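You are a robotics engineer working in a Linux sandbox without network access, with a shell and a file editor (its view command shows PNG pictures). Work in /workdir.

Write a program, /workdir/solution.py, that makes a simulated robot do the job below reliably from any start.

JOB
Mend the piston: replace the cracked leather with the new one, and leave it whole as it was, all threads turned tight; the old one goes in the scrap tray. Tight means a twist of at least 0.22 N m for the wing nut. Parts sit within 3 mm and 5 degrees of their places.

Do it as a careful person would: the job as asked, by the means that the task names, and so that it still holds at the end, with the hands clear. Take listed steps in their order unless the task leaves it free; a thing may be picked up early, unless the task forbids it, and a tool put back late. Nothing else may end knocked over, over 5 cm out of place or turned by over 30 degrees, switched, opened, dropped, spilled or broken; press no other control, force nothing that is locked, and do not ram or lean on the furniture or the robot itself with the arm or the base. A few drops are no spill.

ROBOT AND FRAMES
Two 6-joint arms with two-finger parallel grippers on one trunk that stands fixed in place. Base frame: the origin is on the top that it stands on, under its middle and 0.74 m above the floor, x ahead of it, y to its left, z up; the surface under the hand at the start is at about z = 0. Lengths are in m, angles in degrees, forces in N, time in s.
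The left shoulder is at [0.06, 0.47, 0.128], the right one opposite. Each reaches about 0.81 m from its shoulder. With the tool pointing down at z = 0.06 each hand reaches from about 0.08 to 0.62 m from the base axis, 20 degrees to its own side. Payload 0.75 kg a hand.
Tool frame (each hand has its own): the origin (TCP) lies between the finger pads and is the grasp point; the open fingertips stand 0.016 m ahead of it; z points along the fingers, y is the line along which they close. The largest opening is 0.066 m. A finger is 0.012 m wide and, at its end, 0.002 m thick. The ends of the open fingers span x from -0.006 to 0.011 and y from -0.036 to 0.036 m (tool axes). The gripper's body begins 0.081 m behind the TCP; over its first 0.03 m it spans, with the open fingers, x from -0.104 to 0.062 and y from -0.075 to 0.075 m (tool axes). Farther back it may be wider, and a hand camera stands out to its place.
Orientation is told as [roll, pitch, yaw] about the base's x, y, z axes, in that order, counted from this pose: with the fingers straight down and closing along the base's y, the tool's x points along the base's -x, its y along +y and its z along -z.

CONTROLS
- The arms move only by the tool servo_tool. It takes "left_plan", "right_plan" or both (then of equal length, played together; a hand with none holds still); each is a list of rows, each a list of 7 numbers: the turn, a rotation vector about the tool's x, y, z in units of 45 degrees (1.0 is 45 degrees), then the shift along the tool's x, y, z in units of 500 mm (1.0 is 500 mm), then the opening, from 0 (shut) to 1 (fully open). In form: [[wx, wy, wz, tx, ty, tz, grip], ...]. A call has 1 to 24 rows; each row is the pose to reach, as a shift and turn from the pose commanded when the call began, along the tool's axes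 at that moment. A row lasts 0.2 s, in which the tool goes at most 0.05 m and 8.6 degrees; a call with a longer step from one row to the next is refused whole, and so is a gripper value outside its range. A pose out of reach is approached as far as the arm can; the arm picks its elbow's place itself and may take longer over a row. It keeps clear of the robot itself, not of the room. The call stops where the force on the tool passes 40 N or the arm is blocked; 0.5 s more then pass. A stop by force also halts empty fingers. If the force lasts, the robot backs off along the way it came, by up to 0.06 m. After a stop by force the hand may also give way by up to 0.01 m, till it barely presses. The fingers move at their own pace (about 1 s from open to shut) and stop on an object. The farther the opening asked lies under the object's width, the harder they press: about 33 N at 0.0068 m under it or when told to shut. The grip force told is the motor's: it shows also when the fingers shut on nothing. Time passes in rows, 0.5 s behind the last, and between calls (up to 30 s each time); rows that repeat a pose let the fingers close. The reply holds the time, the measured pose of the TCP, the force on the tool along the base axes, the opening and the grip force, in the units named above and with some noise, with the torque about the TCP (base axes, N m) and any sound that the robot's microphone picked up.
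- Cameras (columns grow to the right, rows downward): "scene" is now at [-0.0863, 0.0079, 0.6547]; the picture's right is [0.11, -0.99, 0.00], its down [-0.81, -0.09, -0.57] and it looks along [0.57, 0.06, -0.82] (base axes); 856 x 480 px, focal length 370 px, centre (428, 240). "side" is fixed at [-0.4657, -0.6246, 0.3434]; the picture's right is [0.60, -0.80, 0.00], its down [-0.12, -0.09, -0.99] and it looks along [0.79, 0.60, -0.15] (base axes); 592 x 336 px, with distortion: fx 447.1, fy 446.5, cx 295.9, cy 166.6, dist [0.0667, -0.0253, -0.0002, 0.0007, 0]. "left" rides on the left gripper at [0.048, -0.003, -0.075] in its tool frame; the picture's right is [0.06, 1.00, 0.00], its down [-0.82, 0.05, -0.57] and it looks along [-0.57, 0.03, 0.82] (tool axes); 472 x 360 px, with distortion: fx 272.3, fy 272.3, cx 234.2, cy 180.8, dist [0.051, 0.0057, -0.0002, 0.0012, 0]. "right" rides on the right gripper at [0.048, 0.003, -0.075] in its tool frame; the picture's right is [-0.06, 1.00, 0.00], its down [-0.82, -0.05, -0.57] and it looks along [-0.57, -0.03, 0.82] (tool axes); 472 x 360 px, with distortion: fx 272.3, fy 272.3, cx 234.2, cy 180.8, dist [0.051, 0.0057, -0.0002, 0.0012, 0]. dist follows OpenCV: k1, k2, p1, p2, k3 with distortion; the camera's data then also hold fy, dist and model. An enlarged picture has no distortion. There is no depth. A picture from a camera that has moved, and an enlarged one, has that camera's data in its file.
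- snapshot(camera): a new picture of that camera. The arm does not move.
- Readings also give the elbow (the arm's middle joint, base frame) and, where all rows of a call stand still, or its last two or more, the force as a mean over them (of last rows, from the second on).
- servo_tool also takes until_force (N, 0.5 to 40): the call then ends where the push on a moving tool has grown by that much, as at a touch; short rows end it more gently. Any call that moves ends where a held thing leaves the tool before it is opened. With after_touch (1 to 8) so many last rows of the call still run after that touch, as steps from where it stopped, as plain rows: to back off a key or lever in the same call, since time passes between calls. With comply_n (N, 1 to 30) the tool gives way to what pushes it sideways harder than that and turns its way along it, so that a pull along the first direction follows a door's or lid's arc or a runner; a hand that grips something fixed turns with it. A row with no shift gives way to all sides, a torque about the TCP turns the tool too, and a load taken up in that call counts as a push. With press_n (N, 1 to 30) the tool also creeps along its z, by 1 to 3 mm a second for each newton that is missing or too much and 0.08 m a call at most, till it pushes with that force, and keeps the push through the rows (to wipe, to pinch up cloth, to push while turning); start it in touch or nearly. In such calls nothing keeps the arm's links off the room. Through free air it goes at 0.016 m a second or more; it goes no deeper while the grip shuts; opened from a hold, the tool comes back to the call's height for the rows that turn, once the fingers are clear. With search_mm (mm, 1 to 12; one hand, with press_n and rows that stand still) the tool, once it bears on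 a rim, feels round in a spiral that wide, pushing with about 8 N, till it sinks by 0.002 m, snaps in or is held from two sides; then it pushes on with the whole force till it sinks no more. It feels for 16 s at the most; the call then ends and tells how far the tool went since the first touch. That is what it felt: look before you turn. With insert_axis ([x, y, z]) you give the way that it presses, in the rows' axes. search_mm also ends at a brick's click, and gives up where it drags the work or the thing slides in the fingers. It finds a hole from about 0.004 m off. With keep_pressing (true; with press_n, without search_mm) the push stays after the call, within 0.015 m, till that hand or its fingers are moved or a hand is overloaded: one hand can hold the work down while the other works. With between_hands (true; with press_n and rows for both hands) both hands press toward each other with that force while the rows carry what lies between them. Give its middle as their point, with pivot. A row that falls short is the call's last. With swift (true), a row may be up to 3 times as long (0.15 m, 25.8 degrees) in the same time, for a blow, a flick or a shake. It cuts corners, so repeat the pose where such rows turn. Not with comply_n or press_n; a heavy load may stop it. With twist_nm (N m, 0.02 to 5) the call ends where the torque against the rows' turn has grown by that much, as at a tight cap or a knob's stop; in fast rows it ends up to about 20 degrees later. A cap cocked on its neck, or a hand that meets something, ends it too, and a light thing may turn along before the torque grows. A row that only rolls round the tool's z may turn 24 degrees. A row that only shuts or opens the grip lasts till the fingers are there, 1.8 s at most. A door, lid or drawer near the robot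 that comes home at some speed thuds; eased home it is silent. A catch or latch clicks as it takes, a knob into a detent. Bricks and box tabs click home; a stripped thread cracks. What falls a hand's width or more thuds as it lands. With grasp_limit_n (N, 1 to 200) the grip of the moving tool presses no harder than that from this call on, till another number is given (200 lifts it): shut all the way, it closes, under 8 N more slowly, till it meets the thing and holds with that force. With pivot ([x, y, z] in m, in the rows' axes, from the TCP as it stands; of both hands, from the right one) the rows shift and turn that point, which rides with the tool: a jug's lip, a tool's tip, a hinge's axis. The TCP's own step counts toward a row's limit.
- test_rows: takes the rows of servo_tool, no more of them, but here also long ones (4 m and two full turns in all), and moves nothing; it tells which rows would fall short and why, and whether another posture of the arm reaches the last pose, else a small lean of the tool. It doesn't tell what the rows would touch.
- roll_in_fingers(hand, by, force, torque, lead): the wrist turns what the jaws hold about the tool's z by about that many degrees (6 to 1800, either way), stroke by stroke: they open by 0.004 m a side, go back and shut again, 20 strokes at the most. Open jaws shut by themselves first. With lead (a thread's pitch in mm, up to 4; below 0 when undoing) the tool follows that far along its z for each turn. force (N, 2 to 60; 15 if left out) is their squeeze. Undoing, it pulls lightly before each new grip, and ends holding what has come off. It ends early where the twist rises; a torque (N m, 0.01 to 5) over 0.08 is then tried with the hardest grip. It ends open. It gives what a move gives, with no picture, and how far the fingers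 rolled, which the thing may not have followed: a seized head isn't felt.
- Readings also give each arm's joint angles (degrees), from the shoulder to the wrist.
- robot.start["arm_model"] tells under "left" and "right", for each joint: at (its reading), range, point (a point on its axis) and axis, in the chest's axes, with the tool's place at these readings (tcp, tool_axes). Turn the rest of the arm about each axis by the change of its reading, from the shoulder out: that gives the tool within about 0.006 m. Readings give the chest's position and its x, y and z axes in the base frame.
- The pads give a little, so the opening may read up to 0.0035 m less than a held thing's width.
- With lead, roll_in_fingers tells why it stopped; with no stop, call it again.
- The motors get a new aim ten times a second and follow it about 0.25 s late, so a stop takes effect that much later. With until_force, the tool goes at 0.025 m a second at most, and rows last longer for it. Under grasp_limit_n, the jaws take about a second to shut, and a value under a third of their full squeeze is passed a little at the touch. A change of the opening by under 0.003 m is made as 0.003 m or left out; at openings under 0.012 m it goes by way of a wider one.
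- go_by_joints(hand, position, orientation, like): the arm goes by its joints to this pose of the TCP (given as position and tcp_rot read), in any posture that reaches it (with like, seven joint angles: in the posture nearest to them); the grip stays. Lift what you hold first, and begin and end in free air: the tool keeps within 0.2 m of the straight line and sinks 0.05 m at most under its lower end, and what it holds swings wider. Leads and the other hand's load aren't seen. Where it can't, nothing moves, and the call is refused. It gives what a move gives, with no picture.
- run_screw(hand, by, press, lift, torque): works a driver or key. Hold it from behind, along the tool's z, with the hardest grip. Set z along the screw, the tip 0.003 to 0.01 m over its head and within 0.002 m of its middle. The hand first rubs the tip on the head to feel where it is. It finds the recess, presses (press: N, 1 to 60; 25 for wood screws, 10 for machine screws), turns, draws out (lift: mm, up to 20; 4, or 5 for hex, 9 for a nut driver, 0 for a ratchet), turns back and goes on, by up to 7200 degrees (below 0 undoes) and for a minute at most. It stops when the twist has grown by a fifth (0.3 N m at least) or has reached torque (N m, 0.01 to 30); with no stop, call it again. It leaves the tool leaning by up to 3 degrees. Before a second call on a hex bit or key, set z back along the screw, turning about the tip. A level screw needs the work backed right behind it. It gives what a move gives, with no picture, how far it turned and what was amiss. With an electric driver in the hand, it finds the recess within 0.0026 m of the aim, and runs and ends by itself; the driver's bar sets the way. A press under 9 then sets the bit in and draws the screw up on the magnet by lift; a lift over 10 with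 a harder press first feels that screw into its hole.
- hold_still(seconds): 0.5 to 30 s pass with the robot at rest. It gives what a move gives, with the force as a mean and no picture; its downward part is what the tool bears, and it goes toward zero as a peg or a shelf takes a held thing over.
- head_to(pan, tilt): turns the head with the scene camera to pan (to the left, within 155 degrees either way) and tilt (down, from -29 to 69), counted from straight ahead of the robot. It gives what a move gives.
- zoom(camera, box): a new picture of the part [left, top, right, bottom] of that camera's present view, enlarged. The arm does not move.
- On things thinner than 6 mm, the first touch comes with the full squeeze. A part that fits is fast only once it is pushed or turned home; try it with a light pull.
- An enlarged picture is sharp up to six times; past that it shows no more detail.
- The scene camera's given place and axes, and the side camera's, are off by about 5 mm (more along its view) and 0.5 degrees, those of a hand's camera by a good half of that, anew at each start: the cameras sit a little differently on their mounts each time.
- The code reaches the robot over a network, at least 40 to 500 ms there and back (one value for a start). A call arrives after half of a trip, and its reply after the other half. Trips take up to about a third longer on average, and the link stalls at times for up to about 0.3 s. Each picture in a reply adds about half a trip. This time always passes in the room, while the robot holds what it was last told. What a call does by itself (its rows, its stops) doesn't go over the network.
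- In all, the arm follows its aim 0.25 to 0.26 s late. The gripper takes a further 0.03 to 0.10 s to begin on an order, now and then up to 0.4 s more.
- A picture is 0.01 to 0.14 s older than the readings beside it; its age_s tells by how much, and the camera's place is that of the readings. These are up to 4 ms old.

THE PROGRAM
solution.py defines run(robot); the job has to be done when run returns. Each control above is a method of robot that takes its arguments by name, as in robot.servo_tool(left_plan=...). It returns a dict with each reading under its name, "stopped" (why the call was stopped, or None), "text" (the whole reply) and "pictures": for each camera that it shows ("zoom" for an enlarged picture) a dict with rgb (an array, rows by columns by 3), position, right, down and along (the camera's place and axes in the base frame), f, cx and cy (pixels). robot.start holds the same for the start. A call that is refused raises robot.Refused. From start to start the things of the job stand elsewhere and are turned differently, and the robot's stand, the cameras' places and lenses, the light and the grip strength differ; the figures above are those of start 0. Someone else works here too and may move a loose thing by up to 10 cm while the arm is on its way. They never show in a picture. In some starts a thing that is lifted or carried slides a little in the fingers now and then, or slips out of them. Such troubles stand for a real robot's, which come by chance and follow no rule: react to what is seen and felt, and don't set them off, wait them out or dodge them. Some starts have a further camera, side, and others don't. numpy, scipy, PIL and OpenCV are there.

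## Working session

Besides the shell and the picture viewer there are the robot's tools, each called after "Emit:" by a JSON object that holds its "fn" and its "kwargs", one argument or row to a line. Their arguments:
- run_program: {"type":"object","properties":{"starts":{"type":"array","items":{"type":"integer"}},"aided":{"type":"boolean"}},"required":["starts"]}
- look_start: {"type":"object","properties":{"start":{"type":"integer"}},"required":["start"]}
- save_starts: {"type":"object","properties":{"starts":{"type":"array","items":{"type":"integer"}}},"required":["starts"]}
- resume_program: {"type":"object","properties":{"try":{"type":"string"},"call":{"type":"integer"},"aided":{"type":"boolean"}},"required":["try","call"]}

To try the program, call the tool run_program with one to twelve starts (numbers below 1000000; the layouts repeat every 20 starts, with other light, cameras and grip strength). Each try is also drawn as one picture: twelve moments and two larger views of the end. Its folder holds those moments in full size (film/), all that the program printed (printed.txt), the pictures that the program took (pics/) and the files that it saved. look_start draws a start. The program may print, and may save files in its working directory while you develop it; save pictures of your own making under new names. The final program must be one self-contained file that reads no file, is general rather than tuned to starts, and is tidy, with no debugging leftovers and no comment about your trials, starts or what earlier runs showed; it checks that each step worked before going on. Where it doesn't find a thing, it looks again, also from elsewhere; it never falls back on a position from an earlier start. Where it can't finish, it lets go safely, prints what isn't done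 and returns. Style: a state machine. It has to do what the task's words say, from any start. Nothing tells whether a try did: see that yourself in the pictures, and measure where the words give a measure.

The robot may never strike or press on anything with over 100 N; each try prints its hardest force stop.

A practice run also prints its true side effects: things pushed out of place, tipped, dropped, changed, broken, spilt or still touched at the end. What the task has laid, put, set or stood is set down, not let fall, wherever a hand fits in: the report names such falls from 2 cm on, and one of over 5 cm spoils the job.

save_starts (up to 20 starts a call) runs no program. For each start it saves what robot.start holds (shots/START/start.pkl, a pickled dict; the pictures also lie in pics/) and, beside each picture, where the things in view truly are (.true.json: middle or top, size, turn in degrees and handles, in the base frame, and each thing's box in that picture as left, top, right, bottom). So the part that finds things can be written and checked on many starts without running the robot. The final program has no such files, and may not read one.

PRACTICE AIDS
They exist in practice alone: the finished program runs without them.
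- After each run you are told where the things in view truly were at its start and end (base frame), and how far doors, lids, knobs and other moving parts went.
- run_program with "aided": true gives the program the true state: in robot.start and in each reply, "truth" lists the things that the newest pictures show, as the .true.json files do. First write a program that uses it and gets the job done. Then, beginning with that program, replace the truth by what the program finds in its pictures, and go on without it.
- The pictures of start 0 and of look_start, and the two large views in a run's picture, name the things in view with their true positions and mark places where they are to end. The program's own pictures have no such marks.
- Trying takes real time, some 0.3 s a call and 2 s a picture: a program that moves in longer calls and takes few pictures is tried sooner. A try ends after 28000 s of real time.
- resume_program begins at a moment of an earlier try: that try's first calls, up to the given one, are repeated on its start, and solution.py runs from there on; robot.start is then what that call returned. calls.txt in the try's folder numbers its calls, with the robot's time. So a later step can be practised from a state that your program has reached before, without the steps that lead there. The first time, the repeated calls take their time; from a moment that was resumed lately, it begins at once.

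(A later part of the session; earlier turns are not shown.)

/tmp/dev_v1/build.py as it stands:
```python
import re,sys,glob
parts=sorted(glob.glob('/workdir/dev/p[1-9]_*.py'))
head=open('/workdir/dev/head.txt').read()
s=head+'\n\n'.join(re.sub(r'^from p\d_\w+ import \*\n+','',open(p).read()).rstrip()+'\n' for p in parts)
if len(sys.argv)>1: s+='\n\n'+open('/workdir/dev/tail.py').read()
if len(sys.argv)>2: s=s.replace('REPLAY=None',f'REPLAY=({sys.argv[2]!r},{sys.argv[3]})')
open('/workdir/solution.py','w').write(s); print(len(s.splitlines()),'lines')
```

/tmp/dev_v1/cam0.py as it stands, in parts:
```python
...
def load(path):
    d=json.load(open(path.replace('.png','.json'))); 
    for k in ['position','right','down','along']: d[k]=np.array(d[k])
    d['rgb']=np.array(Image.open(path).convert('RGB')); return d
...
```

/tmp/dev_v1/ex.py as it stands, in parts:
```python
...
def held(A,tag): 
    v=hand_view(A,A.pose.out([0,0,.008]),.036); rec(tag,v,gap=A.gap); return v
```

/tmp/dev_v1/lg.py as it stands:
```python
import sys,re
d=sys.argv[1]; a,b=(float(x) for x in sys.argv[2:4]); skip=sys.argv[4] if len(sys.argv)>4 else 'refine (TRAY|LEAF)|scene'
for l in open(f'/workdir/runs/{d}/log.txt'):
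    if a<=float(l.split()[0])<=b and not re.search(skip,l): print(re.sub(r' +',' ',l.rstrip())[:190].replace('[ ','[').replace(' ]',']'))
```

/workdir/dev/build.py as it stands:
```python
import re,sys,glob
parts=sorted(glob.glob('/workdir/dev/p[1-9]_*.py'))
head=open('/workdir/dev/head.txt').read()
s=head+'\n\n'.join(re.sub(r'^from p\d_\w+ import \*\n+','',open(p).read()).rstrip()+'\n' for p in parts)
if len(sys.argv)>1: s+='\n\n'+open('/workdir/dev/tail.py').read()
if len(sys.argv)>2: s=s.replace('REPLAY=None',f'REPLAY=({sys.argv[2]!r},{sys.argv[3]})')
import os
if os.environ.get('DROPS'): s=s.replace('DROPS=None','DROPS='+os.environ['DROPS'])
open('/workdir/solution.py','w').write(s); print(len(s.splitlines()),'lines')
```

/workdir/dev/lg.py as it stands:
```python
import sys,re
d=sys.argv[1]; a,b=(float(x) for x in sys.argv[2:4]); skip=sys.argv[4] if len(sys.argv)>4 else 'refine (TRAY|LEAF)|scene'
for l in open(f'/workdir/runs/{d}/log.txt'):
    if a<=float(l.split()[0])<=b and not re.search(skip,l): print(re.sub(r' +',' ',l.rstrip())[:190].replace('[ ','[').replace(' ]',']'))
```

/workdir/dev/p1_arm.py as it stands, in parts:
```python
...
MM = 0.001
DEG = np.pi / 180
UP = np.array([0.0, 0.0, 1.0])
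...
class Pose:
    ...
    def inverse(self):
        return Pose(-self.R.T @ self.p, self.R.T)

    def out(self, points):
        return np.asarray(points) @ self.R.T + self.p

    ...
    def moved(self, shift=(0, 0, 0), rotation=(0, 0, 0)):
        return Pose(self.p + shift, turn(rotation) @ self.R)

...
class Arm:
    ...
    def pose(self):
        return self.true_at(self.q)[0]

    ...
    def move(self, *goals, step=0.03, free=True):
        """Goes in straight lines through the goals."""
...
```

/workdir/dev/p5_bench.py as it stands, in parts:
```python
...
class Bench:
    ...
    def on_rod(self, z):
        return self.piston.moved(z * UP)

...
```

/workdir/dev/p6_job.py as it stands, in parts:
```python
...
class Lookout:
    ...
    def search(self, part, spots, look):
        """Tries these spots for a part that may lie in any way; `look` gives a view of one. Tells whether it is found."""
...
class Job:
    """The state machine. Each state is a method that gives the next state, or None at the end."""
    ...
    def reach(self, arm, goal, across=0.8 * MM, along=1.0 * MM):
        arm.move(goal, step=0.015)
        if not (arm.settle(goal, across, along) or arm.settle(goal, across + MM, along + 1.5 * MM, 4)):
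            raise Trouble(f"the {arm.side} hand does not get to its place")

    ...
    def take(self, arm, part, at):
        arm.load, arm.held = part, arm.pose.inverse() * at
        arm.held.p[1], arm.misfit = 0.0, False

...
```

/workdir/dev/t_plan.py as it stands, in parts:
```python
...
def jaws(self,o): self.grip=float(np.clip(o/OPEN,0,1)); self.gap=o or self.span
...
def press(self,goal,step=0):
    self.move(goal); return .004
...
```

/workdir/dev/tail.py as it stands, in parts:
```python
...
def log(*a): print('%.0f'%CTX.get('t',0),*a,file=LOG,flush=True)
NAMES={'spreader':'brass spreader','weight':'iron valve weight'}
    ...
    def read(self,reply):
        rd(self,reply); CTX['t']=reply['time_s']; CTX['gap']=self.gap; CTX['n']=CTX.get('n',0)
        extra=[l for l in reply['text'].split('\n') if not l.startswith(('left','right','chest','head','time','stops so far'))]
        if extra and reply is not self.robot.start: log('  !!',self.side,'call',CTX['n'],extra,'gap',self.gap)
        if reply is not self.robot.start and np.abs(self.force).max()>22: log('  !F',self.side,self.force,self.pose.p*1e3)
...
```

Emit:
{"fn": "run_program", "kwargs": {
  "starts": [0,1,2,3,4,5],
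  "aided": true
}}

```text
start 0: the program ran to its end; ended at 803 s after 440 calls; force stops 0; side effects: none; picture: runs/020_start0/film.png
truly, at the start (base frame, m): new leather middle [0.258, 0.278, 0.009], turned 70.0 degrees; brass spreader middle [0.27, 0.05, 0.079], turned -90.0 degrees; iron valve weight middle [0.27, 0.05, 0.099], turned -90.0 degrees; wing nut middle [0.27, 0.05, 0.12], turned -90.0 degrees; cracked leather middle [0.27, 0.05, 0.071], turned -90.0 degrees; scrap tray top [0.255, -0.112, 0.004], turned -103.0 degrees; piston leaflet middle [0.566, -0.022, 0.133], turned -99.0 degrees; scrap tray middle [0.255, -0.112, 0.013], turned -103.0 degrees
truly, at the end (base frame, m): new leather middle [0.27, 0.051, 0.071], turned 115.0 degrees; brass spreader middle [0.271, 0.051, 0.079], turned -92.0 degrees; iron valve weight middle [0.27, 0.051, 0.099], turned -96.0 degrees; wing nut middle [0.27, 0.05, 0.12], turned -178.0 degrees; cracked leather middle [0.256, -0.109, 0.013], turned 79.0 degrees; scrap tray top [0.255, -0.112, 0.004], turned -103.0 degrees; scrap tray middle [0.255, -0.112, 0.013], turned -103.0 degrees
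Trouble: the wing nut has left the left hand
Trouble: the cracked leather has left the left hand
Trouble: the cracked leather has left the left hand
The piston is mended.

start 1: the program ran to its end; ended at 721 s after 413 calls; force stops 0; side effects: none; picture: runs/020_start1/film.png
truly, at the start (base frame, m): new leather middle [0.367, 0.173, 0.009], turned 31.0 degrees; brass spreader middle [0.32, 0.05, 0.079], turned -90.0 degrees; iron valve weight middle [0.32, 0.05, 0.099], turned -90.0 degrees; wing nut middle [0.32, 0.05, 0.12], turned -90.0 degrees; cracked leather middle [0.32, 0.05, 0.071], turned -90.0 degrees; scrap tray top [0.456, -0.225, 0.004], turned -91.0 degrees; scrap tray middle [0.456, -0.225, 0.013], turned -91.0 degrees; piston leaflet middle [0.654, 0.119, 0.133], turned -106.0 degrees
truly, at the end (base frame, m): new leather middle [0.32, 0.049, 0.071], turned 88.0 degrees; brass spreader middle [0.321, 0.05, 0.079], turned -90.0 degrees; iron valve weight middle [0.32, 0.051, 0.099], turned -91.0 degrees; wing nut middle [0.32, 0.05, 0.12], turned 13.0 degrees; cracked leather middle [0.458, -0.225, 0.013], turned 119.0 degrees; scrap tray top [0.456, -0.225, 0.004], turned -91.0 degrees; scrap tray middle [0.456, -0.225, 0.013], turned -91.0 degrees
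Trouble: the wing nut has left the left hand
The piston is mended.

start 2: the program ran to its end; ended at 796 s after 402 calls; force stops 0; side effects: none; picture: runs/020_start2/film.png
truly, at the start (base frame, m): new leather middle [0.219, 0.227, 0.009], turned 127.0 degrees; brass spreader middle [0.32, 0.1, 0.079], turned -90.0 degrees; iron valve weight middle [0.32, 0.1, 0.099], turned -90.0 degrees; wing nut middle [0.32, 0.1, 0.12], turned -90.0 degrees; cracked leather middle [0.32, 0.1, 0.071], turned -90.0 degrees; scrap tray top [0.377, -0.099, 0.004], turned -101.0 degrees; scrap tray middle [0.377, -0.099, 0.013], turned -101.0 degrees; piston leaflet middle [0.653, 0.001, 0.133], turned -76.0 degrees
truly, at the end (base frame, m): new leather middle [0.321, 0.099, 0.071], turned -167.0 degrees; brass spreader middle [0.321, 0.099, 0.079], turned -84.0 degrees; iron valve weight middle [0.321, 0.1, 0.099], turned -101.0 degrees; wing nut middle [0.32, 0.1, 0.12], turned -36.0 degrees; cracked leather middle [0.376, -0.097, 0.013], turned 121.0 degrees; scrap tray top [0.377, -0.099, 0.004], turned -101.0 degrees; scrap tray middle [0.377, -0.099, 0.013], turned -101.0 degrees
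Trouble: the wing nut has left the left hand
The piston is mended.

start 3: the program ran to its end; ended at 906 s after 429 calls; force stops 0; side effects: none; picture: runs/020_start3/film.png
truly, at the start (base frame, m): new leather middle [0.301, 0.217, 0.009], turned -128.0 degrees; brass spreader middle [0.32, 0.05, 0.079], turned -90.0 degrees; iron valve weight middle [0.32, 0.05, 0.099], turned -90.0 degrees; wing nut middle [0.32, 0.05, 0.12], turned -90.0 degrees; cracked leather middle [0.32, 0.05, 0.071], turned -90.0 degrees; scrap tray top [0.264, -0.163, 0.004], turned -89.0 degrees; scrap tray middle [0.264, -0.163, 0.013], turned -89.0 degrees; piston leaflet middle [0.528, 0.11, 0.133], turned -86.0 degrees
truly, at the end (base frame, m): new leather middle [0.321, 0.049, 0.071], turned -80.0 degrees; brass spreader middle [0.32, 0.049, 0.079], turned -91.0 degrees; iron valve weight middle [0.32, 0.049, 0.099], turned -16.0 degrees; wing nut middle [0.32, 0.05, 0.12], turned -8.0 degrees; cracked leather middle [0.265, -0.164, 0.013], turned 90.0 degrees; scrap tray top [0.264, -0.163, 0.004], turned -89.0 degrees; scrap tray middle [0.264, -0.163, 0.013], turned -89.0 degrees; piston leaflet middle [0.528, 0.11, 0.133], turned -86.0 degrees
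Trouble: the wing nut has left the left hand
The piston is mended.

start 4: the program ran to its end; ended at 779 s after 427 calls; force stops 0; side effects: none; picture: runs/020_start4/film.png
truly, at the start (base frame, m): new leather middle [0.224, 0.243, 0.009], turned 37.0 degrees; brass spreader middle [0.27, 0.0, 0.079], turned -90.0 degrees; iron valve weight middle [0.27, 0.0, 0.099], turned -90.0 degrees; wing nut middle [0.27, 0.0, 0.12], turned -90.0 degrees; cracked leather middle [0.27, 0.0, 0.071], turned -90.0 degrees; scrap tray top [0.295, -0.211, 0.004], turned -59.0 degrees; scrap tray middle [0.295, -0.211, 0.013], turned -59.0 degrees; piston leaflet middle [0.602, -0.013, 0.133], turned -87.0 degrees
truly, at the end (base frame, m): new leather middle [0.27, -0.001, 0.071], turned 83.0 degrees; brass spreader middle [0.27, 0.001, 0.079], turned -95.0 degrees; iron valve weight middle [0.27, 0.0, 0.099], turned -74.0 degrees; wing nut middle [0.27, 0.0, 0.12], turned 4.0 degrees; cracked leather middle [0.296, -0.209, 0.013], turned 147.0 degrees; scrap tray top [0.295, -0.211, 0.004], turned -59.0 degrees; scrap tray middle [0.295, -0.211, 0.013], turned -59.0 degrees
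Trouble: the wing nut has left the left hand
Trouble: the wing nut has left the left hand
The piston is mended.

start 5: the program ran to its end; ended at 1631 s after 740 calls; force stops 0; side effects: none; picture: runs/020_start5/film.png
truly, at the start (base frame, m): new leather middle [0.407, 0.064, 0.009], turned 50.0 degrees; brass spreader middle [0.32, 0.0, 0.079], turned -90.0 degrees; iron valve weight middle [0.32, 0.0, 0.099], turned -90.0 degrees; wing nut middle [0.32, 0.0, 0.12], turned -90.0 degrees; cracked leather middle [0.32, 0.0, 0.071], turned -90.0 degrees; scrap tray top [0.417, -0.264, 0.004], turned -79.0 degrees; scrap tray middle [0.417, -0.264, 0.013], turned -79.0 degrees; piston leaflet middle [0.628, 0.121, 0.133], turned -100.0 degrees
truly, at the end (base frame, m): new leather middle [0.321, -0.001, 0.071], turned 54.0 degrees; brass spreader middle [0.321, -0.001, 0.079], turned -64.0 degrees; iron valve weight middle [0.321, 0.0, 0.099], turned -92.0 degrees; wing nut middle [0.346, 0.075, 0.014], turned -3.0 degrees; cracked leather middle [0.418, -0.263, 0.013], turned 135.0 degrees; scrap tray top [0.417, -0.264, 0.004], turned -79.0 degrees; scrap tray middle [0.417, -0.264, 0.013], turned -79.0 degrees
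Trouble: the wing nut has left the left hand
Trouble: the cracked leather is not where it was
Trouble: the fingers have not got the wing nut
Trouble: the fingers have not got the wing nut
Trouble: the fingers have not got the wing nut
Trouble: the fingers have not got the wing nut
Trouble: the fingers have not got the wing nut
Trouble: the fingers have not got the wing nut
Trouble: the fingers have not got the wing nut
Trouble: the fingers have not got the wing nut
Trouble: the fingers have not got the wing nut
Trouble: the fingers have not got the wing nut
Trouble: the fingers have not got the wing nut
Trouble: the fingers have not got the wing nut
Trouble: the fingers have not got the wing nut
Trouble: the fingers have not got the wing nut
Trouble: the fingers have not got the wing nut
Trouble: the fingers have not got the wing nut
Trouble: the fingers have not got the wing nut
Trouble: the fingers have not got the wing nut
Trouble: the fingers have not got the wing nut
Not done: the wing nut is not on the piston; the wing nut is not tight
```

```bash
cd /workdir/dev; for n in 0 1 2 3 4 5; do echo "== $n"; grep -E "DROP|TROUBLE|lying|  right|true wing|SURVEY" /workdir/runs/020_start$n/log.txt | sed -E 's/ +/ /g' | cut -c1-170 | head -22; done
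```

```text
== 0
0 SURVEY call 0 [None, None] 4 cpu 0
7 true wing nut [270. 50. 120.] -90.0 0
159 true wing nut [269. 51. 136.] 31.0 1
162 true wing nut [270. 52. 147.] 31.0 1
162 DROP wing nut 13 call 87
168 TROUBLE Trouble('the wing nut has left the left hand') call 87 ['park:1381', 'set_down:1723', 'travel:1131', 'move:317', 'follow:295']
171 SURVEY call 89 [None, None] 3 cpu 20
177 true wing nut [210. 153. 14.] -38.0 0
177 #19 lying NUT scene [211.1 151.5 -0.3] [214.5 151.8 17.8] tilt 0 yaw -160 0.84 25s
310 TROUBLE Trouble('the cracked leather has left the left hand') call 156 ['take_off:1373', 'lift_off:1714', 'move:317', 'follow:295']
314 SURVEY call 159 [None, None] 0 cpu 54
350 TROUBLE Trouble('the cracked leather has left the left hand') call 181 ['take_off:1373', 'lift_off:1714', 'move:317', 'follow:295']
354 SURVEY call 184 [None, None] 0 cpu 58
458 SURVEY call 242 [None, None] 0 cpu 68
623 true wing nut [210. 154. 59.] -39.0 0
634 true wing nut [297. 64. 157.] -155.0 1
660 true wing nut [270. 50. 129.] -148.0 0
790 true wing nut [270. 50. 120.] -178.0 0
790 SURVEY call 435 [None, None] 4 cpu 85
== 1
0 SURVEY call 0 [None, None] 4 cpu 0
14 true wing nut [320. 50. 120.] -90.0 0
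165 true wing nut [319. 50. 138.] 30.0 0
168 true wing nut [319. 50. 152.] 30.0 1
168 DROP wing nut 1 call 93
172 TROUBLE Trouble('the wing nut has left the left hand') call 93 ['park:1381', 'set_down:1723', 'travel:1131', 'move:317', 'follow:295']
174 SURVEY call 95 [None, None] 3 cpu 20
181 true wing nut [320. 50. 130.] 32.0 0
224 true wing nut [319. 52. 136.] 31.0 0
227 true wing nut [320. 53. 149.] 31.0 0
234 true wing nut [258. 192. 57.] -59.0 1
251 true wing nut [256. 195. 14.] -59.0 0
408 SURVEY call 226 [None, None] 0 cpu 43
559 true wing nut [254. 195. 58.] -60.0 0
567 true wing nut [344. 68. 157.] 35.0 1
592 true wing nut [320. 50. 129.] 32.0 0
709 true wing nut [320. 50. 120.] 13.0 0
709 SURVEY call 408 [None, None] 4 cpu 59
== 2
0 SURVEY call 0 [None, None] 4 cpu 0
12 true wing nut [320. 100. 120.] -90.0 0
183 true wing nut [320. 99. 138.] 29.0 0
186 true wing nut [319. 99. 148.] 29.0 0
186 DROP wing nut 11 call 93
193 TROUBLE Trouble('the wing nut has left the left hand') call 93 ['park:1381', 'set_down:1723', 'travel:1131', 'move:317', 'follow:295']
196 SURVEY call 95 [None, None] 3 cpu 20
201 true wing nut [330. 218. 14.] -29.0 0
201 #18 lying NUT scene [314.8 217.3 -0.3] [325.7 220.8 11.9] tilt 1 yaw 37 0.83 23s
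427 SURVEY call 204 [None, None] 0 cpu 57
618 true wing nut [331. 218. 58.] -29.0 0
624 true wing nut [341. 117. 156.] 35.0 0
652 true wing nut [320. 100. 129.] 33.0 0
782 true wing nut [320. 100. 120.] -36.0 0
782 SURVEY call 397 [None, None] 4 cpu 73
== 3
0 SURVEY call 0 [None, None] 4 cpu 0
13 true wing nut [320. 50. 120.] -90.0 0
179 true wing nut [320. 50. 138.] 25.0 0
183 true wing nut [321. 51. 148.] 25.0 1
183 DROP wing nut 4 call 92
188 TROUBLE Trouble('the wing nut has left the left hand') call 92 ['park:1381', 'set_down:1723', 'travel:1131', 'move:317', 'follow:295']
190 SURVEY call 94 [None, None] 3 cpu 19
198 true wing nut [159. 205. 12.] -163.0 90
198 #18 lying NUT scene [310.7 52.7 99.7] [300.4 51.4 85.9] tilt 30 yaw 6 0.49 24s
198 #19 lying NUT scene [388.5 59.8 -0.3] [374.1 62.1 19.4] tilt 54 yaw -114 0.0 16s
198 #20 lying NUT scene [157.2 207.4 -0.3] [150.9 209.1 10.1] tilt 90 yaw -73 0.75 23s
198 right left lean -25 span 51.8 open 66 pinch 27 left 15 merit 9
198 right left lean -25 span 51.8 open 66 pinch 27 left 15 merit 9
278 #21 lying NUT hand [146.2 221.3 0.1] [150.1 211.2 13. ] tilt 90 yaw -72 0.68 2s
284 #22 lying NUT hand [146.1 224.1 1. ] [150.1 211.8 12.7] tilt 90 yaw -73 0.69 2s
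294 true wing nut [160. 207. 57.] -162.0 90
304 true wing nut [207. 146. 61.] -90.0 14
316 SURVEY call 127 [None, None] 3 cpu 94
324 true wing nut [204. 143. 14.] -90.0 0
324 #32 lying NUT scene [191.1 139.6 -0.3] [195.5 145.7 11.2] tilt 1 yaw -121 0.82 22s
528 SURVEY call 224 [None, None] 0 cpu 130
718 true wing nut [206. 142. 59.] -90.0 0
== 4
0 SURVEY call 0 [None, None] 4 cpu 0
13 true wing nut [270. 0. 120.] -90.0 0
182 true wing nut [270. 0. 135.] 19.0 1
185 true wing nut [272. 0. 149.] 19.0 0
185 DROP wing nut 9 call 102
190 TROUBLE Trouble('the wing nut has left the left hand') call 102 ['park:1381', 'set_down:1723', 'travel:1131', 'move:317', 'follow:295']
192 SURVEY call 104 [None, None] 3 cpu 20
199 true wing nut [279. 107. 14.] -13.0 0
199 #19 lying NUT scene [278.9 109.7 -0.3] [282.4 113.3 14.1] tilt 1 yaw -148 0.85 24s
394 SURVEY call 207 [None, None] 0 cpu 59
557 TROUBLE Trouble('the wing nut has left the left hand') call 307 ['fetch:1415', 'move:317', 'follow:295']
561 SURVEY call 310 [None, None] 3 cpu 71
567 #73 lying NUT scene [278.9 111.7 -0.3] [282.7 114.5 13.7] tilt 1 yaw -151 0.85 21s
612 true wing nut [278. 109. 56.] -13.0 0
618 true wing nut [299. 13. 156.] 25.0 1
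641 true wing nut [270. 0. 129.] 26.0 0
766 true wing nut [270. 0. 120.] 4.0 0
766 SURVEY call 422 [None, None] 4 cpu 103
== 5
0 SURVEY call 0 [None, None] 4 cpu 0
13 true wing nut [320. 0. 120.] -90.0 0
186 true wing nut [320. 0. 139.] 28.0 0
189 true wing nut [320. -2. 150.] 28.0 0
189 DROP wing nut 10 call 107
194 TROUBLE Trouble('the wing nut has left the left hand') call 107 ['park:1381', 'set_down:1723', 'travel:1131', 'move:317', 'follow:295']
197 SURVEY call 109 [None, None] 3 cpu 20
203 true wing nut [319. 78. 14.] -12.0 0
203 #18 lying NUT scene [304.8 69.8 -0.3] [320.7 74.4 10.5] tilt 1 yaw 133 0.79 24s
376 TROUBLE Trouble('the cracked leather is not where it was') call 198 ['fetch:1410', 'home_in:1641', 'still_there:1658']
376 SURVEY call 198 [None, None] 0 cpu 56
429 SURVEY call 232 [None, None] 0 cpu 65
607 TROUBLE Trouble('the fingers have not got the wing nut') call 338 ['fetch:1413', 'close_on:1702']
611 SURVEY call 341 [None, None] 3 cpu 78
618 true wing nut [322. 78. 14.] -11.0 0
618 #83 lying NUT scene [306.8 69.8 -0.3] [324.9 74.3 7.5] tilt 1 yaw 129 0.8 20s
660 TROUBLE Trouble('the fingers have not got the wing nut') call 359 ['fetch:1413', 'close_on:1702']
664 SURVEY call 362 [None, None] 3 cpu 105
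672 #92 lying NUT scene [306.8 69.8 -0.3] [325.9 73.9 8.6] tilt 1 yaw 124 0.79 21s
715 TROUBLE Trouble('the fingers have not got the wing nut') call 380 ['fetch:1413', 'close_on:1702']
719 SURVEY call 383 [None, None] 3 cpu 132
726 true wing nut [325. 76. 14.] -10.0 0
```

```bash
cd /workdir/dev; python3 lg.py 020_start5 570 725 | cut -c1-160; echo; python3 lg.py 020_start5 1560 1640 | cut -c1-160; echo; python3 lg.py 020_start5 340 378 | cut -c1-160; echo; python3 lg.py 020_start0 295 352 | cut -c1-160;  echo; python3 lg.py 020_start4 540 560 | cut -c1-160
```

```text
578 press left [319.7 -3. 110.8] left 1.7 F [-2.5 5.3 -3.1]
581 press left [320.1 -3. 92.5] left 3.1 F [-5.7 10.7 -6.2]
588 true iron valve weight [321. 0. 99.] -92.0 0
588 #74 piston [0.5 -2. 0.3] [-0.4 -0. -0.] 743 0.74
588 FETCH call 329 [None, None] 3 cpu 75
597 #75 stand NUT hand [319.1 77.1 0.5] [-0.1 3.1 1.] 78 0.9
600 #76 stand NUT hand [319. 77.4 0.9] [-0.1 0.3 0.4] 78 0.89
607 shut left [321. 79.8 22.4] yaw -103 lean 18.1 q6 -67 0.05
607 TROUBLE Trouble('the fingers have not got the wing nut') call 338 ['fetch:1413', 'close_on:1702']
607 RECOVER call 338 [None, None] 3 cpu 78
608 shut left [321. 79.8 22.4] yaw -103 lean 18.1 q6 -67 0.05
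611 SURVEY call 341 [None, None] 3 cpu 78
618 true wing nut [322. 78. 14.] -11.0 0
618 #77 piston [-0.7 -0.2 0.7] [-0.1 0.5 0.1] 798 0.76
618 #78 piston [-1.1 -0.1 1.2] [-0. 0.5 0.1] 946 0.61
618 #79 piston [-1.1 -0.1 1.2] [-0.1 0.5 0.1] 940 0.6
618 #80 piston [-1.2 -0.2 1.3] [-0.1 0.5 0.1] 935 0.61
618 #81 piston [-0.9 -0.1 1.] [-0. 0.5 0.1] 943 0.61
618 FETCH call 350 [None, None] 3 cpu 102
651 #84 stand NUT hand [321.4 76.9 0.7] [0. 3.5 0.7] -101 0.9
654 #85 stand NUT hand [321.5 77.2 0.9] [0.1 0.4 0.2] -101 0.85
660 shut left [322.2 79.7 22.4] yaw -101 lean 18.0 q6 -65 0.0499
660 TROUBLE Trouble('the fingers have not got the wing nut') call 359 ['fetch:1413', 'close_on:1702']
660 RECOVER call 359 [None, None] 3 cpu 105
661 shut left [322.3 79.7 22.4] yaw -101 lean 18.0 q6 -65 0.0499
664 SURVEY call 362 [None, None] 3 cpu 105
672 #86 piston [-0.7 -0.2 0.6] [-0.1 0.5 0.1] 798 0.74
672 #87 piston [-1.1 -0.1 1.1] [-0.1 0.5 0.1] 946 0.62
672 #88 piston [-0.9 -0.1 1.] [-0.1 0.5 0.1] 940 0.59
672 #89 piston [-1.2 -0.2 1.4] [-0.1 0.5 0.1] 935 0.61
672 #90 piston [-1. -0.2 1.1] [-0.1 0.5 0.1] 943 0.6
672 FETCH call 371 [None, None] 3 cpu 130
706 #93 stand NUT hand [323.3 76.5 0.7] [0.3 3.3 0.8] -100 0.9
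709 #94 stand NUT hand [323.1 77.1 0.9] [-0.2 0.6 0.2] -100 0.88
715 shut left [324.2 80.3 22.9] yaw -100 lean 17.9 q6 -64 0.05
715 TROUBLE Trouble('the fingers have not got the wing nut') call 380 ['fetch:1413', 'close_on:1702']
715 RECOVER call 380 [None, None] 3 cpu 132
716 shut left [324.2 80.2 23.] yaw -100 lean 17.9 q6 -64 0.05
719 SURVEY call 383 [None, None] 3 cpu 132

1562 shut left [343.4 75.7 22.5] yaw -95 lean 17.7 q6 -59 0.05
1562 TROUBLE Trouble('the fingers have not got the wing nut') call 710 ['fetch:1413', 'close_on:1702']
1562 RECOVER call 710 [None, None] 3 cpu 547
1563 shut left [343.5 75.6 22.6] yaw -95 lean 17.7 q6 -59 0.05
1566 SURVEY call 713 [None, None] 3 cpu 547
1573 true wing nut [345. 73. 14.] -5.0 0
1573 #230 piston [-0.8 -0.2 0.7] [-0.1 0.5 0.1] 798 0.74
1573 #231 piston [-1.1 -0.1 1.2] [-0. 0.5 0.1] 946 0.61
1573 #232 piston [-1.1 -0.2 1.2] [-0.1 0.5 0.1] 940 0.59
1573 #233 piston [-1.1 -0.1 1.3] [-0. 0.5 0.1] 935 0.6
1573 #234 piston [-1. -0.1 1.1] [-0. 0.5 0.1] 943 0.61
1573 FETCH call 722 [None, None] 3 cpu 569
1606 #237 stand NUT hand [344.4 72.1 0.9] [0.1 3.3 1.] 85 0.83
1609 #238 stand NUT hand [344.2 72.8 0.8] [-0.2 0.7 -0.1] 85 0.86
1620 shut left [345.3 76.7 21.5] yaw -95 lean 17.8 q6 -59 0.0496
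1620 TROUBLE Trouble('the fingers have not got the wing nut') call 735 ['fetch:1413', 'close_on:1702']
1620 GIVE_UP call 735 [None, None] 3 cpu 572
1631 END calls 740 cpu 572

340 true cracked leather [320. -1. 145.] -91.0 0
340 #28 held CUP [0.8 -0.1 20.4] d [-0.2 -0.1 -0.1] [0.4 -0.2 -1.] 0.8
340 PARK call 179 ['cracked leather', None] 0 cpu 54
340 #29 held CUP [0.9 -0.1 20.4] d [0. 0. -0.] [-0.1 0.3 -0.2] 0.78
346 true cracked leather [198. 2. 52.] -167.0 1
346 #30 held CUP [0.9 -0. 20.3] d [0. 0.1 -0.1] [-0.4 -0.1 1.2] 0.77
352 press left [195.2 -0.1 -0.9] left 3.4 F [-0.7 -0.9 -1.8]
355 FETCH call 187 [None, None] 0 cpu 55
370 true cracked leather [196. 2. 9.] -166.0 0
370 #31 tips [-1.4 0.9 2.2] 0.98
370 #32 piston wide [3.2 -0.2 -1.5] [-0.6 -0. -2.2] 314 0.81
370 #33 piston [0.1 0.1 -0.2] [0.1 0. -0.] 302 0.89
376 true cracked leather [133. -46. 9.] -159.0 0
376 #34 stand CUP hand [216.6 -17. 0.6] [21.3 -16.9 0.6] -75 0.09
376 TROUBLE Trouble('the cracked leather is not where it was') call 198 ['fetch:1410', 'home_in:1641', 'still_there:1658']
376 RECOVER call 198 [None, None] 0 cpu 56
376 SURVEY call 198 [None, None] 0 cpu 56

307 shut left [276.3 48.2 83.7] yaw -3 lean 0.3 q6 55 0.0547
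310 !! left call 156 ['stopped in row 9 (left hand): the held thing left the tool; the commanded pose is now the measured one'] gap 0.0
310 TROUBLE Trouble('the cracked leather has left the left hand') call 156 ['take_off:1373', 'lift_off:1714', 'move:317', 'follow:295']
310 RECOVER call 156 ['cracked leather', None] 0 cpu 53
310 shut left [275.8 51. 146.3] yaw -3 lean 0.2 q6 54 0.0
314 SURVEY call 159 [None, None] 0 cpu 54
321 #29 piston [0.1 0. -0.5] [0. -0.4 -0.] 325 0.67
321 #30 piston [-1.4 -0.3 1.8] [-0.8 0. -0.4] 571 0.74
321 TAKE_OFF call 169 [None, None] 1 cpu 58
335 #35 piston [-0.2 -0.1 0.2] [0.1 0.4 0.] 570 0.75
347 shut left [276.9 48.4 84.6] yaw -3 lean 0.6 q6 55 0.0549
350 !! left call 181 ['stopped in row 9 (left hand): the held thing left the tool; the commanded pose is now the measured one'] gap 0.0
350 TROUBLE Trouble('the cracked leather has left the left hand') call 181 ['take_off:1373', 'lift_off:1714', 'move:317', 'follow:295']
350 RECOVER call 181 ['cracked leather', None] 0 cpu 58
351 shut left [275.9 50.2 146.3] yaw -3 lean 0.6 q6 55 0.0

541 true iron valve weight [270. 0. 99.] -74.0 0
541 #64 piston [-0.7 -0.6 1.3] [-0.3 0.3 0.1] 768 0.77
541 FETCH call 298 [None, None] 3 cpu 69
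547 #65 stand NUT hand [282. 112.5 -0.9] [-0.9 -1. -0.8] 77 0.86
550 #66 stand NUT hand [282.1 112.8 -1.3] [0.1 0.4 -0.4] 77 0.83
555 shut left [282.3 112.6 17.3] yaw -13 lean 0.2 q6 45 0.0231
557 !! left call 307 ['stopped in row 5 (left hand): the held thing left the tool; the commanded pose is now the measured one'] gap 0.0
557 TROUBLE Trouble('the wing nut has left the left hand') call 307 ['fetch:1415', 'move:317', 'follow:295']
557 RECOVER call 307 ['wing nut', None] 3 cpu 71
558 shut left [282.9 112.1 53.6] yaw -13 lean 0.2 q6 45 0.0
```

```bash
cd /workdir/runs; for d in 01[0-9]_start* 020_start*; do [ -f $d/log.txt ] && grep -A1 "left the tool" $d/log.txt | grep -v "^--" | paste - - | sed -E "s/^([0-9]+) .*stopped in (row [0-9]+).*gap ([0-9.]+).*Trouble\('(the [a-z ]+) has left.*\[(.*)\]/\1 \2 gap \3 \4 \5/" | sed -E "s/:[0-9]+//g; s/, 'move', 'follow'//; s/^/$d /" | cut -c1-150; done
```

```text
014_start4 434 row 5 gap 0.0 the spreader 'fetch'
015_start10 211 row 5 gap 0.0 the weight 'take_off', 'lift_off', 'w', 'press'
015_start10 497 row 7 gap 0.0 the spreader 'fetch'
015_start8 281 row 9 gap 0.0 the spreader 'park', 'set_down', 'travel'
016_start14 474 row 7 gap 0.0 the weight 'fetch'
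017_start20 162 row 7 gap 0.0 the wing nut 'unscrew', 'lift_off'
017_start20 302 row 9 gap 0.0 the cracked leather 'take_off', 'lift_off'
017_start21 177 row 7 gap 0.0 the wing nut 'unscrew', 'lift_off'
017_start21 609 row 7 gap 0.0 the weight 'fit', 'aim_at_rod', 'travel'
017_start26 506 row 6 gap 0.0 the wing nut 'fetch'
017_start26 543 row 5 gap 0.0 the wing nut 'fit', 'aim_at_rod', 'travel'
017_start30 473 row 4 gap 0.0 the weight 'fit', 'aim_at_rod', 'travel'
017_start31 200 row 7 gap 0.0 the wing nut 'unscrew', 'lift_off'
018_start33 192 row 8 gap 0.0 the wing nut 'park', 'set_down', 'travel'
018_start37 404 row 6 gap 0.0 the spreader 'fit', 'aim_at_rod', 'travel'
018_start37 525 row 8 gap 0.0 the wing nut 'fit', 'aim_at_rod', 'travel'
018_start39 196 row 6 gap 0.0 the wing nut 'unscrew', 'lift_off'
018_start39 244 row 6 gap 0.0 the wing nut 'unscrew', 'lift_off'
018_start39 295 row 6 gap 0.0 the wing nut 'unscrew', 'lift_off'
019_start5 193 row 8 gap 0.0233 the weight 'take_off', 'lift_off'
020_start0 310 row 9 gap 0.0 the cracked leather 'take_off', 'lift_off'
020_start0 350 row 9 gap 0.0 the cracked leather 'take_off', 'lift_off'
020_start4 557 row 5 gap 0.0 the wing nut 'fetch'
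```

```bash
cd /workdir/dev; cat > /workdir/solution.py <<'EOF'
import pickle, numpy as np
from scipy.spatial.transform import Rotation as Ro
np.set_printoptions(precision=1,suppress=True)
def run(robot):
    C=pickle.load(open('/workdir/runs/020_start0/calls.pkl','rb'))
    rows=np.array(C[156][1]['left_plan']); R0=np.eye(3); p0=np.zeros(3)
    for r in rows[:14]:
        R=Ro.from_rotvec(r[:3]*np.pi/4).as_matrix(); p=r[3:6]*.5
        row=[*Ro.from_matrix(R0.T@R).as_rotvec()/(np.pi/4),*(R0.T@(p-p0))/.5,0]; R0,p0=R,p
        a=robot.servo_tool(left_plan=[[float(x) for x in row]])
        t=[t for t in robot.snapshot(camera='left')['truth'] if t['name']=='cracked leather']
        print(p*1e3,np.array(a['left_position'])*1e3,a['left_wrist_force'],a['left_finger_gap'],a['left_finger_force'],a['stopped'],t and (t[0]['centre'],t[0]['tilt']))
        if a['stopped']: break
EOF
sed -n 150,160p /workdir/runs/020_start0/calls.txt | cut -c1-100
```

```text
150 298.5 s servo_tool
151 301.0 s servo_tool
152 302.4 s servo_tool
153 303.7 s servo_tool
154 304.9 s servo_tool
155 306.6 s servo_tool
156 309.7 s servo_tool
157 310.5 s servo_tool
158 311.8 s servo_tool
159 313.8 s servo_tool
160 319.3 s servo_tool
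```

Emit:
{"fn": "resume_program", "kwargs": {
  "try": "020_start0",
  "call": 155,
  "aided": true
}}

```text
start 0: the program ran to its end; ended at 321 s after 28 calls; force stops 0; side effects: piston leather old is still touched; picture: runs/021_start0/film.png
truly, at the start (base frame, m): new leather middle [0.258, 0.278, 0.009], turned 70.0 degrees; brass spreader middle [0.27, 0.05, 0.079], turned -90.0 degrees; iron valve weight middle [0.27, 0.05, 0.099], turned -90.0 degrees; wing nut middle [0.27, 0.05, 0.12], turned -90.0 degrees; cracked leather middle [0.27, 0.05, 0.071], turned -90.0 degrees; scrap tray top [0.255, -0.112, 0.004], turned -103.0 degrees; piston leaflet middle [0.566, -0.022, 0.133], turned -99.0 degrees; scrap tray middle [0.255, -0.112, 0.013], turned -103.0 degrees
truly, at the end (base frame, m): new leather middle [0.258, 0.278, 0.009], turned 70.0 degrees; brass spreader middle [0.143, 0.082, 0.013], turned -163.0 degrees; iron valve weight middle [0.34, 0.179, 0.007], turned -136.0 degrees; wing nut middle [0.21, 0.153, 0.014], turned -38.0 degrees; cracked leather middle [0.271, 0.053, 0.137], turned -89.0 degrees; scrap tray top [0.255, -0.112, 0.004], turned -103.0 degrees; scrap tray middle [0.255, -0.112, 0.013], turned -103.0 degrees; piston leaflet middle [0.566, -0.022, 0.133], turned -99.0 degrees
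[ -0.1  -3.4 -20. ] [272.4  57.   91.8] [-1.2, 0.2, -7.2] 0.0547 32.9 None ([0.27, 0.051, 0.078], 0)
[ -0.4  -2.5 -27.4] [272.4  57.   99.8] [-0.5, -0.4, -5.8] 0.0547 33.3 None ([0.27, 0.051, 0.086], 0)
[ -0.1  -2.  -34.8] [272.4  57.1 106.9] [-0.1, -2.2, -8.1] 0.0547 32.9 None ([0.27, 0.051, 0.093], 0)
[  0.2  -1.6 -42.2] [272.3  57.1 113.4] [0.1, -0.4, -13.9] 0.0547 32.7 None ([0.27, 0.051, 0.099], 0)
[  0.5  -1.2 -49.6] [272.   57.4 115. ] [-1.0, -2.4, -22.8] 0.0549 32.7 None ([0.27, 0.051, 0.099], 2)
[  0.8  -0.7 -57. ] [271.4  57.7 118.9] [-1.5, -1.0, -22.5] 0.0547 32.4 None ([0.27, 0.051, 0.099], 2)
[  1.1  -0.3 -64.4] [270.6  58.  136.2] [-2.4, -1.1, -5.5] 0.0542 31.3 None ([0.27, 0.051, 0.114], 3)
[  1.4   0.1 -71.8] [270.4  58.2 143.4] [-1.2, -1.5, -7.2] 0.0542 30.7 None ([0.27, 0.051, 0.121], 3)
[  1.4   0.2 -73. ] [270.6  58.1 145.4] [-1.6, -0.7, -6.2] 0.0542 31.2 None ([0.27, 0.051, 0.122], 3)
[  1.7   0.6 -79.2] [270.9  59.4 151.4] [-1.0, 0.8, -6.5] 0.0542 30.9 None ([0.271, 0.052, 0.128], 3)
[  1.7   0.6 -80.1] [271.2  59.5 152.9] [-1.0, 1.9, -5.7] 0.0542 31.0 None ([0.271, 0.052, 0.13], 3)
[  1.9   0.9 -83.9] [271.3  59.6 156.7] [-0.6, 1.3, -6.0] 0.0542 31.2 None ([0.271, 0.053, 0.134], 3)
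[  2.    1.  -86.6] [271.   60.3 159.1] [-0.9, 1.0, -6.7] 0.0542 31.1 None ([0.271, 0.053, 0.136], 3)
[  2.    1.  -86.6] [271.   60.2 159.7] [-1.1, -0.9, -5.9] 0.0542 31.0 None ([0.271, 0.053, 0.136], 3)
```

```bash
cd /workdir/runs; python3 - <<'EOF'
import glob,re,collections
M=collections.defaultdict(list); P=collections.defaultdict(list)
for d in sorted(glob.glob('01[6789]_start*')+glob.glob('020_start*')):
    try: L=open(d+'/log.txt').read().split('\n')
    except: continue
    on=False; fit=None
    for l in L:
        if 'TAKE_OFF' in l: on=True
        if 'TROUBLE' in l: on=False
        m=re.search(r'held (\w+) \[(.*?)\] d \[(.*?)\] \[(.*?)\]',l)
        if m and on: M[m[1]].append((float(m[3].split()[2]),d[:3]+'/'+d[9:])); on=False
        m=re.search(r' FIT .*\[.(.*?).,',l)
        if m: fit=m[1]; P[fit].append([])
        elif re.search(r' [A-Z_]+ call',l): fit=None
        if fit and 'press' in l: P[fit][-1].append(round(float(re.search(r'\[(.*?)\]',l)[1].split()[2])))
for k,v in M.items(): print(k,len(v),[x for x in sorted(v)[::-1] if abs(x[0])>1.8])
for k,v in P.items(): print(k,len(v),[x for x in v if len(x)>(1 if k=='wing nut' else 2)])
EOF
```

```text
WEIGHT 51 [(4.3, '019/1')]
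SPREADER 49 [(8.0, '018/40'), (7.5, '020/0'), (4.9, '019/2'), (3.0, '017/26'), (2.9, '018/37'), (2.6, '020/2'), (2.4, '019/0'), (2.3, '019/9'), (2.3, '016/13'), (2.1, '017/20'), (2.0, '019/13')]
CUP 49 [(7.1, '018/37'), (6.5, '019/6'), (4.2, '016/17'), (3.8, '016/14'), (2.7, '020/4')]
new leather 40 [[116, 109, 63], [116, 111, 63]]
spreader 41 [[115, 116, 117, 115, 66]]
weight 42 []
wing nut 40 [[120, 116]]
```

```bash
cd /workdir/dev; DROPS="{'wing nut':1,'p':1}" python3 build.py d 020_start0 155; cat >> /workdir/solution.py <<'EOF'

class Done(BaseException): pass
_lo=Job.lift_off
def lift_off(self, part):
    if CTX['n']<155: return _lo(self,part)
    bench, arm = self.bench, self.left
    at = bench.on_rod(part.seat); self.take(arm, part, at); bench.stack.remove(part)
    hand=at*arm.held.inverse(); under=lambda:(arm.pose*arm.held).p[2]
    def to(z,off): 
        left=arm.press(hand.moved([*off*MM,z-part.seat])); p=(arm.pose*arm.held).p
        return left*1e3,(p[:2]-bench.piston.p[:2])*1e3,p[2]*1e3
    for rad in (0,2.5,):
      for a in range(0,360,45 if rad else 180):
        off=rad*np.array([np.cos(a*DEG),np.sin(a*DEG)]); out=[]
        to(.08,off); to(.084,off)
        tries=[off,off,off*0,-off*.5,-off]
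        while under()<.096 and tries:
            left,e,z=to(under()+.008,tries[0]); out.append('%.0f(%.0f %.1f,%.1f)'%(z,left,*e))
            if left<-4: tries.pop(0)
        log('X',rad,a,*out,arm.gap)
    raise Done
Job.lift_off=lift_off
_run=run
def run(robot):
    try: _run(robot)
    except Done: pass
EOF
```

```text
1920 lines
```

Emit:
{"fn": "resume_program", "kwargs": {
  "try": "020_start0",
  "call": 155,
  "aided": true
}}

```text
start 0: the program ran to its end; ended at 451 s after 88 calls; force stops 0; side effects: piston leather old is still touched; picture: runs/022_start0/film.png
truly, at the start (base frame, m): new leather middle [0.258, 0.278, 0.009], turned 70.0 degrees; brass spreader middle [0.27, 0.05, 0.079], turned -90.0 degrees; iron valve weight middle [0.27, 0.05, 0.099], turned -90.0 degrees; wing nut middle [0.27, 0.05, 0.12], turned -90.0 degrees; cracked leather middle [0.27, 0.05, 0.071], turned -90.0 degrees; scrap tray top [0.255, -0.112, 0.004], turned -103.0 degrees; piston leaflet middle [0.566, -0.022, 0.133], turned -99.0 degrees; scrap tray middle [0.255, -0.112, 0.013], turned -103.0 degrees
truly, at the end (base frame, m): new leather middle [0.258, 0.278, 0.009], turned 70.0 degrees; brass spreader middle [0.143, 0.082, 0.013], turned -163.0 degrees; iron valve weight middle [0.34, 0.179, 0.007], turned -136.0 degrees; wing nut middle [0.21, 0.153, 0.014], turned -38.0 degrees; cracked leather middle [0.271, 0.05, 0.103], turned -89.0 degrees; scrap tray top [0.255, -0.112, 0.004], turned -103.0 degrees; scrap tray middle [0.255, -0.112, 0.013], turned -103.0 degrees; piston leaflet middle [0.566, -0.022, 0.133], turned -99.0 degrees
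Trouble: the wing nut has left the left hand
```

```bash
cd /workdir/runs; d=$(ls -d 022*); grep -E " X |TROUBLE" $d/log.txt | cut -c1-220
```

```text
168 TROUBLE Trouble('the wing nut has left the left hand') call 87 ['park:1381', 'set_down:1723', 'travel:1131', 'move:317', 'follow:295']
354 X 0 0 90(-2 0.3,-2.3) 92(-6 -1.0,-1.9) 95(-5 -1.6,-1.8) 96(-7 -1.8,-1.7) 97(-6 -2.2,-1.4) 0.0542
365 X 0 180 90(-1 -1.7,-1.7) 96(-1 -2.3,-1.1) 0.0542
375 X 2.5 0 89(-1 -1.5,-2.1) 96(-0 -1.8,-1.3) 0.0542
386 X 2.5 45 92(0 -1.9,-1.5) 98(-2 -2.0,-1.4) 0.0542
396 X 2.5 90 92(-0 -2.4,-1.3) 98(-2 -2.4,-1.4) 0.0542
406 X 2.5 135 90(-1 -2.2,-1.5) 97(-1 -2.0,-1.2) 0.0542
417 X 2.5 180 92(-0 -2.3,-1.1) 98(-1 -2.4,-1.0) 0.0542
427 X 2.5 225 91(-0 -2.1,-1.4) 100(1 -2.3,-2.0) 0.0542
438 X 2.5 270 89(-2 -1.5,-2.9) 96(-0 -1.4,-2.4) 0.0542
451 X 2.5 315 88(-2 -1.3,-2.1) 95(-1 -1.5,-2.2) 102(-0 -1.5,-2.1) 0.0542
```

```bash
cd /workdir/dev; cat > exp_seam.py <<'EOF'

class Done(BaseException): pass
_lo=Job.lift_off
def lift_off(self, part):
    if CTX['n']<REPLAY[1]: return _lo(self,part)
    bench, arm = self.bench, self.left
    def true(): return [t for t in arm.robot.snapshot(camera='left')['truth'] if t['name']==NAMES.get(part.name,part.name)][0]
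    grasp=arm.pose
    for off in [(0,0),(0,-1),(0,1),(1.5,0),(-1.5,0),(0,-2.5),(0,2.5),(3,0),(-3,0),(0,0),(0,-1),(0,1)]:
        start=arm.pose; z0=true()['centre'][2]
        arm.move(start.moved([*np.array(off)*MM,.012]),start.moved([*np.array(off)*MM,.04]),step=.008,free=False)
        t=true(); log('X',off,'start',(start.p-bench.piston.p)*1e3,'end',(arm.pose.p-start.p)*1e3,'slide %.0f'%((arm.pose.p[2]-start.p[2]-t['centre'][2]+z0)*1e3),t['centre'],t['tilt'],arm.gap)
        arm.press(start.moved(-.003*UP),step=.008); arm.jaws(part.opening); arm.move(grasp.moved(.006*UP)); self.reach(arm,grasp); arm.jaws(0)
    raise Done
Job.lift_off=lift_off
_run=run
def run(robot):
    try: _run(robot)
    except Done: pass
EOF
DROPS="{'wing nut':1,'p':1}" python3 build.py d 020_start0 155; cat exp_seam.py >> /workdir/solution.py
```

```text
1920 lines
```

Emit:
{"fn": "resume_program", "kwargs": {
  "try": "020_start0",
  "call": 155,
  "aided": true
}}

```text
start 0: the program ran to its end; ended at 485 s after 112 calls; force stops 0; side effects: piston leather old is still touched; picture: runs/023_start0/film.png
truly, at the start (base frame, m): new leather middle [0.258, 0.278, 0.009], turned 70.0 degrees; brass spreader middle [0.27, 0.05, 0.079], turned -90.0 degrees; iron valve weight middle [0.27, 0.05, 0.099], turned -90.0 degrees; wing nut middle [0.27, 0.05, 0.12], turned -90.0 degrees; cracked leather middle [0.27, 0.05, 0.071], turned -90.0 degrees; scrap tray top [0.255, -0.112, 0.004], turned -103.0 degrees; piston leaflet middle [0.566, -0.022, 0.133], turned -99.0 degrees; scrap tray middle [0.255, -0.112, 0.013], turned -103.0 degrees
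truly, at the end (base frame, m): new leather middle [0.258, 0.278, 0.009], turned 70.0 degrees; brass spreader middle [0.143, 0.082, 0.013], turned -163.0 degrees; iron valve weight middle [0.34, 0.179, 0.007], turned -136.0 degrees; wing nut middle [0.21, 0.153, 0.014], turned -38.0 degrees; cracked leather middle [0.27, 0.051, 0.071], turned -88.0 degrees; scrap tray top [0.255, -0.112, 0.004], turned -103.0 degrees; scrap tray middle [0.255, -0.112, 0.013], turned -103.0 degrees; piston leaflet middle [0.566, -0.022, 0.133], turned -99.0 degrees
Trouble: the wing nut has left the left hand
```

```bash
cd /workdir/runs; d=$(ls -d 023*); grep -E " X |TROUBLE" $d/log.txt | sed -E 's/ +/ /g' | cut -c1-220
```

```text
168 TROUBLE Trouble('the wing nut has left the left hand') call 87 ['park:1381', 'set_down:1723', 'travel:1131', 'move:317', 'follow:295']
340 X (0, 0) start [-1.4 -2.1 83.7] end [-0.5 0.4 30.9] slide 5 [0.27, 0.051, 0.099] 2 0.0547
351 X (0, -1) start [-1.8 -2.6 83.8] end [-0.5 0.3 39.2] slide 0 [0.269, 0.05, 0.11] 0 0.0547
365 X (0, 1) start [-1.4 -2.5 83.5] end [-1. 0.8 32.2] slide 4 [0.27, 0.051, 0.099] 2 0.0547
376 X (1.5, 0) start [-1.4 -2.5 83.1] end [ 1.1 0.4 40.4] slide 0 [0.271, 0.051, 0.111] 0 0.0547
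390 X (-1.5, 0) start [-1.7 -2.2 83.7] end [-0.6 0.2 39.5] slide 0 [0.269, 0.051, 0.11] 1 0.0547
402 X (0, -2.5) start [-2. -2.1 83.2] end [ 0.4 -1.6 39.9] slide -0 [0.27, 0.049, 0.111] 0 0.0547
414 X (0, 2.5) start [-1.4 -2.5 84.2] end [-0.6 0.9 30.5] slide 3 [0.27, 0.051, 0.099] 2 0.0547
426 X (3, 0) start [-1.7 -2.1 83.8] end [ 1.3 -0.2 38. ] slide 0 [0.271, 0.051, 0.109] 0 0.0547
438 X (-3, 0) start [-1.5 -2.2 84. ] end [-2.3 0.2 40.3] slide 3 [0.269, 0.051, 0.108] 1 0.0546
451 X (0, 0) start [-1.2 -2.6 83.5] end [-0.1 0.3 39.3] slide 0 [0.27, 0.051, 0.11] 0 0.0547
463 X (0, -1) start [-1.2 -2.4 84.5] end [ 0.4 -0.9 39.3] slide 0 [0.269, 0.05, 0.11] 0 0.0547
475 X (0, 1) start [-0.8 -2.4 83.9] end [-1. 0.7 31.4] slide 3 [0.27, 0.051, 0.099] 2 0.0546
```

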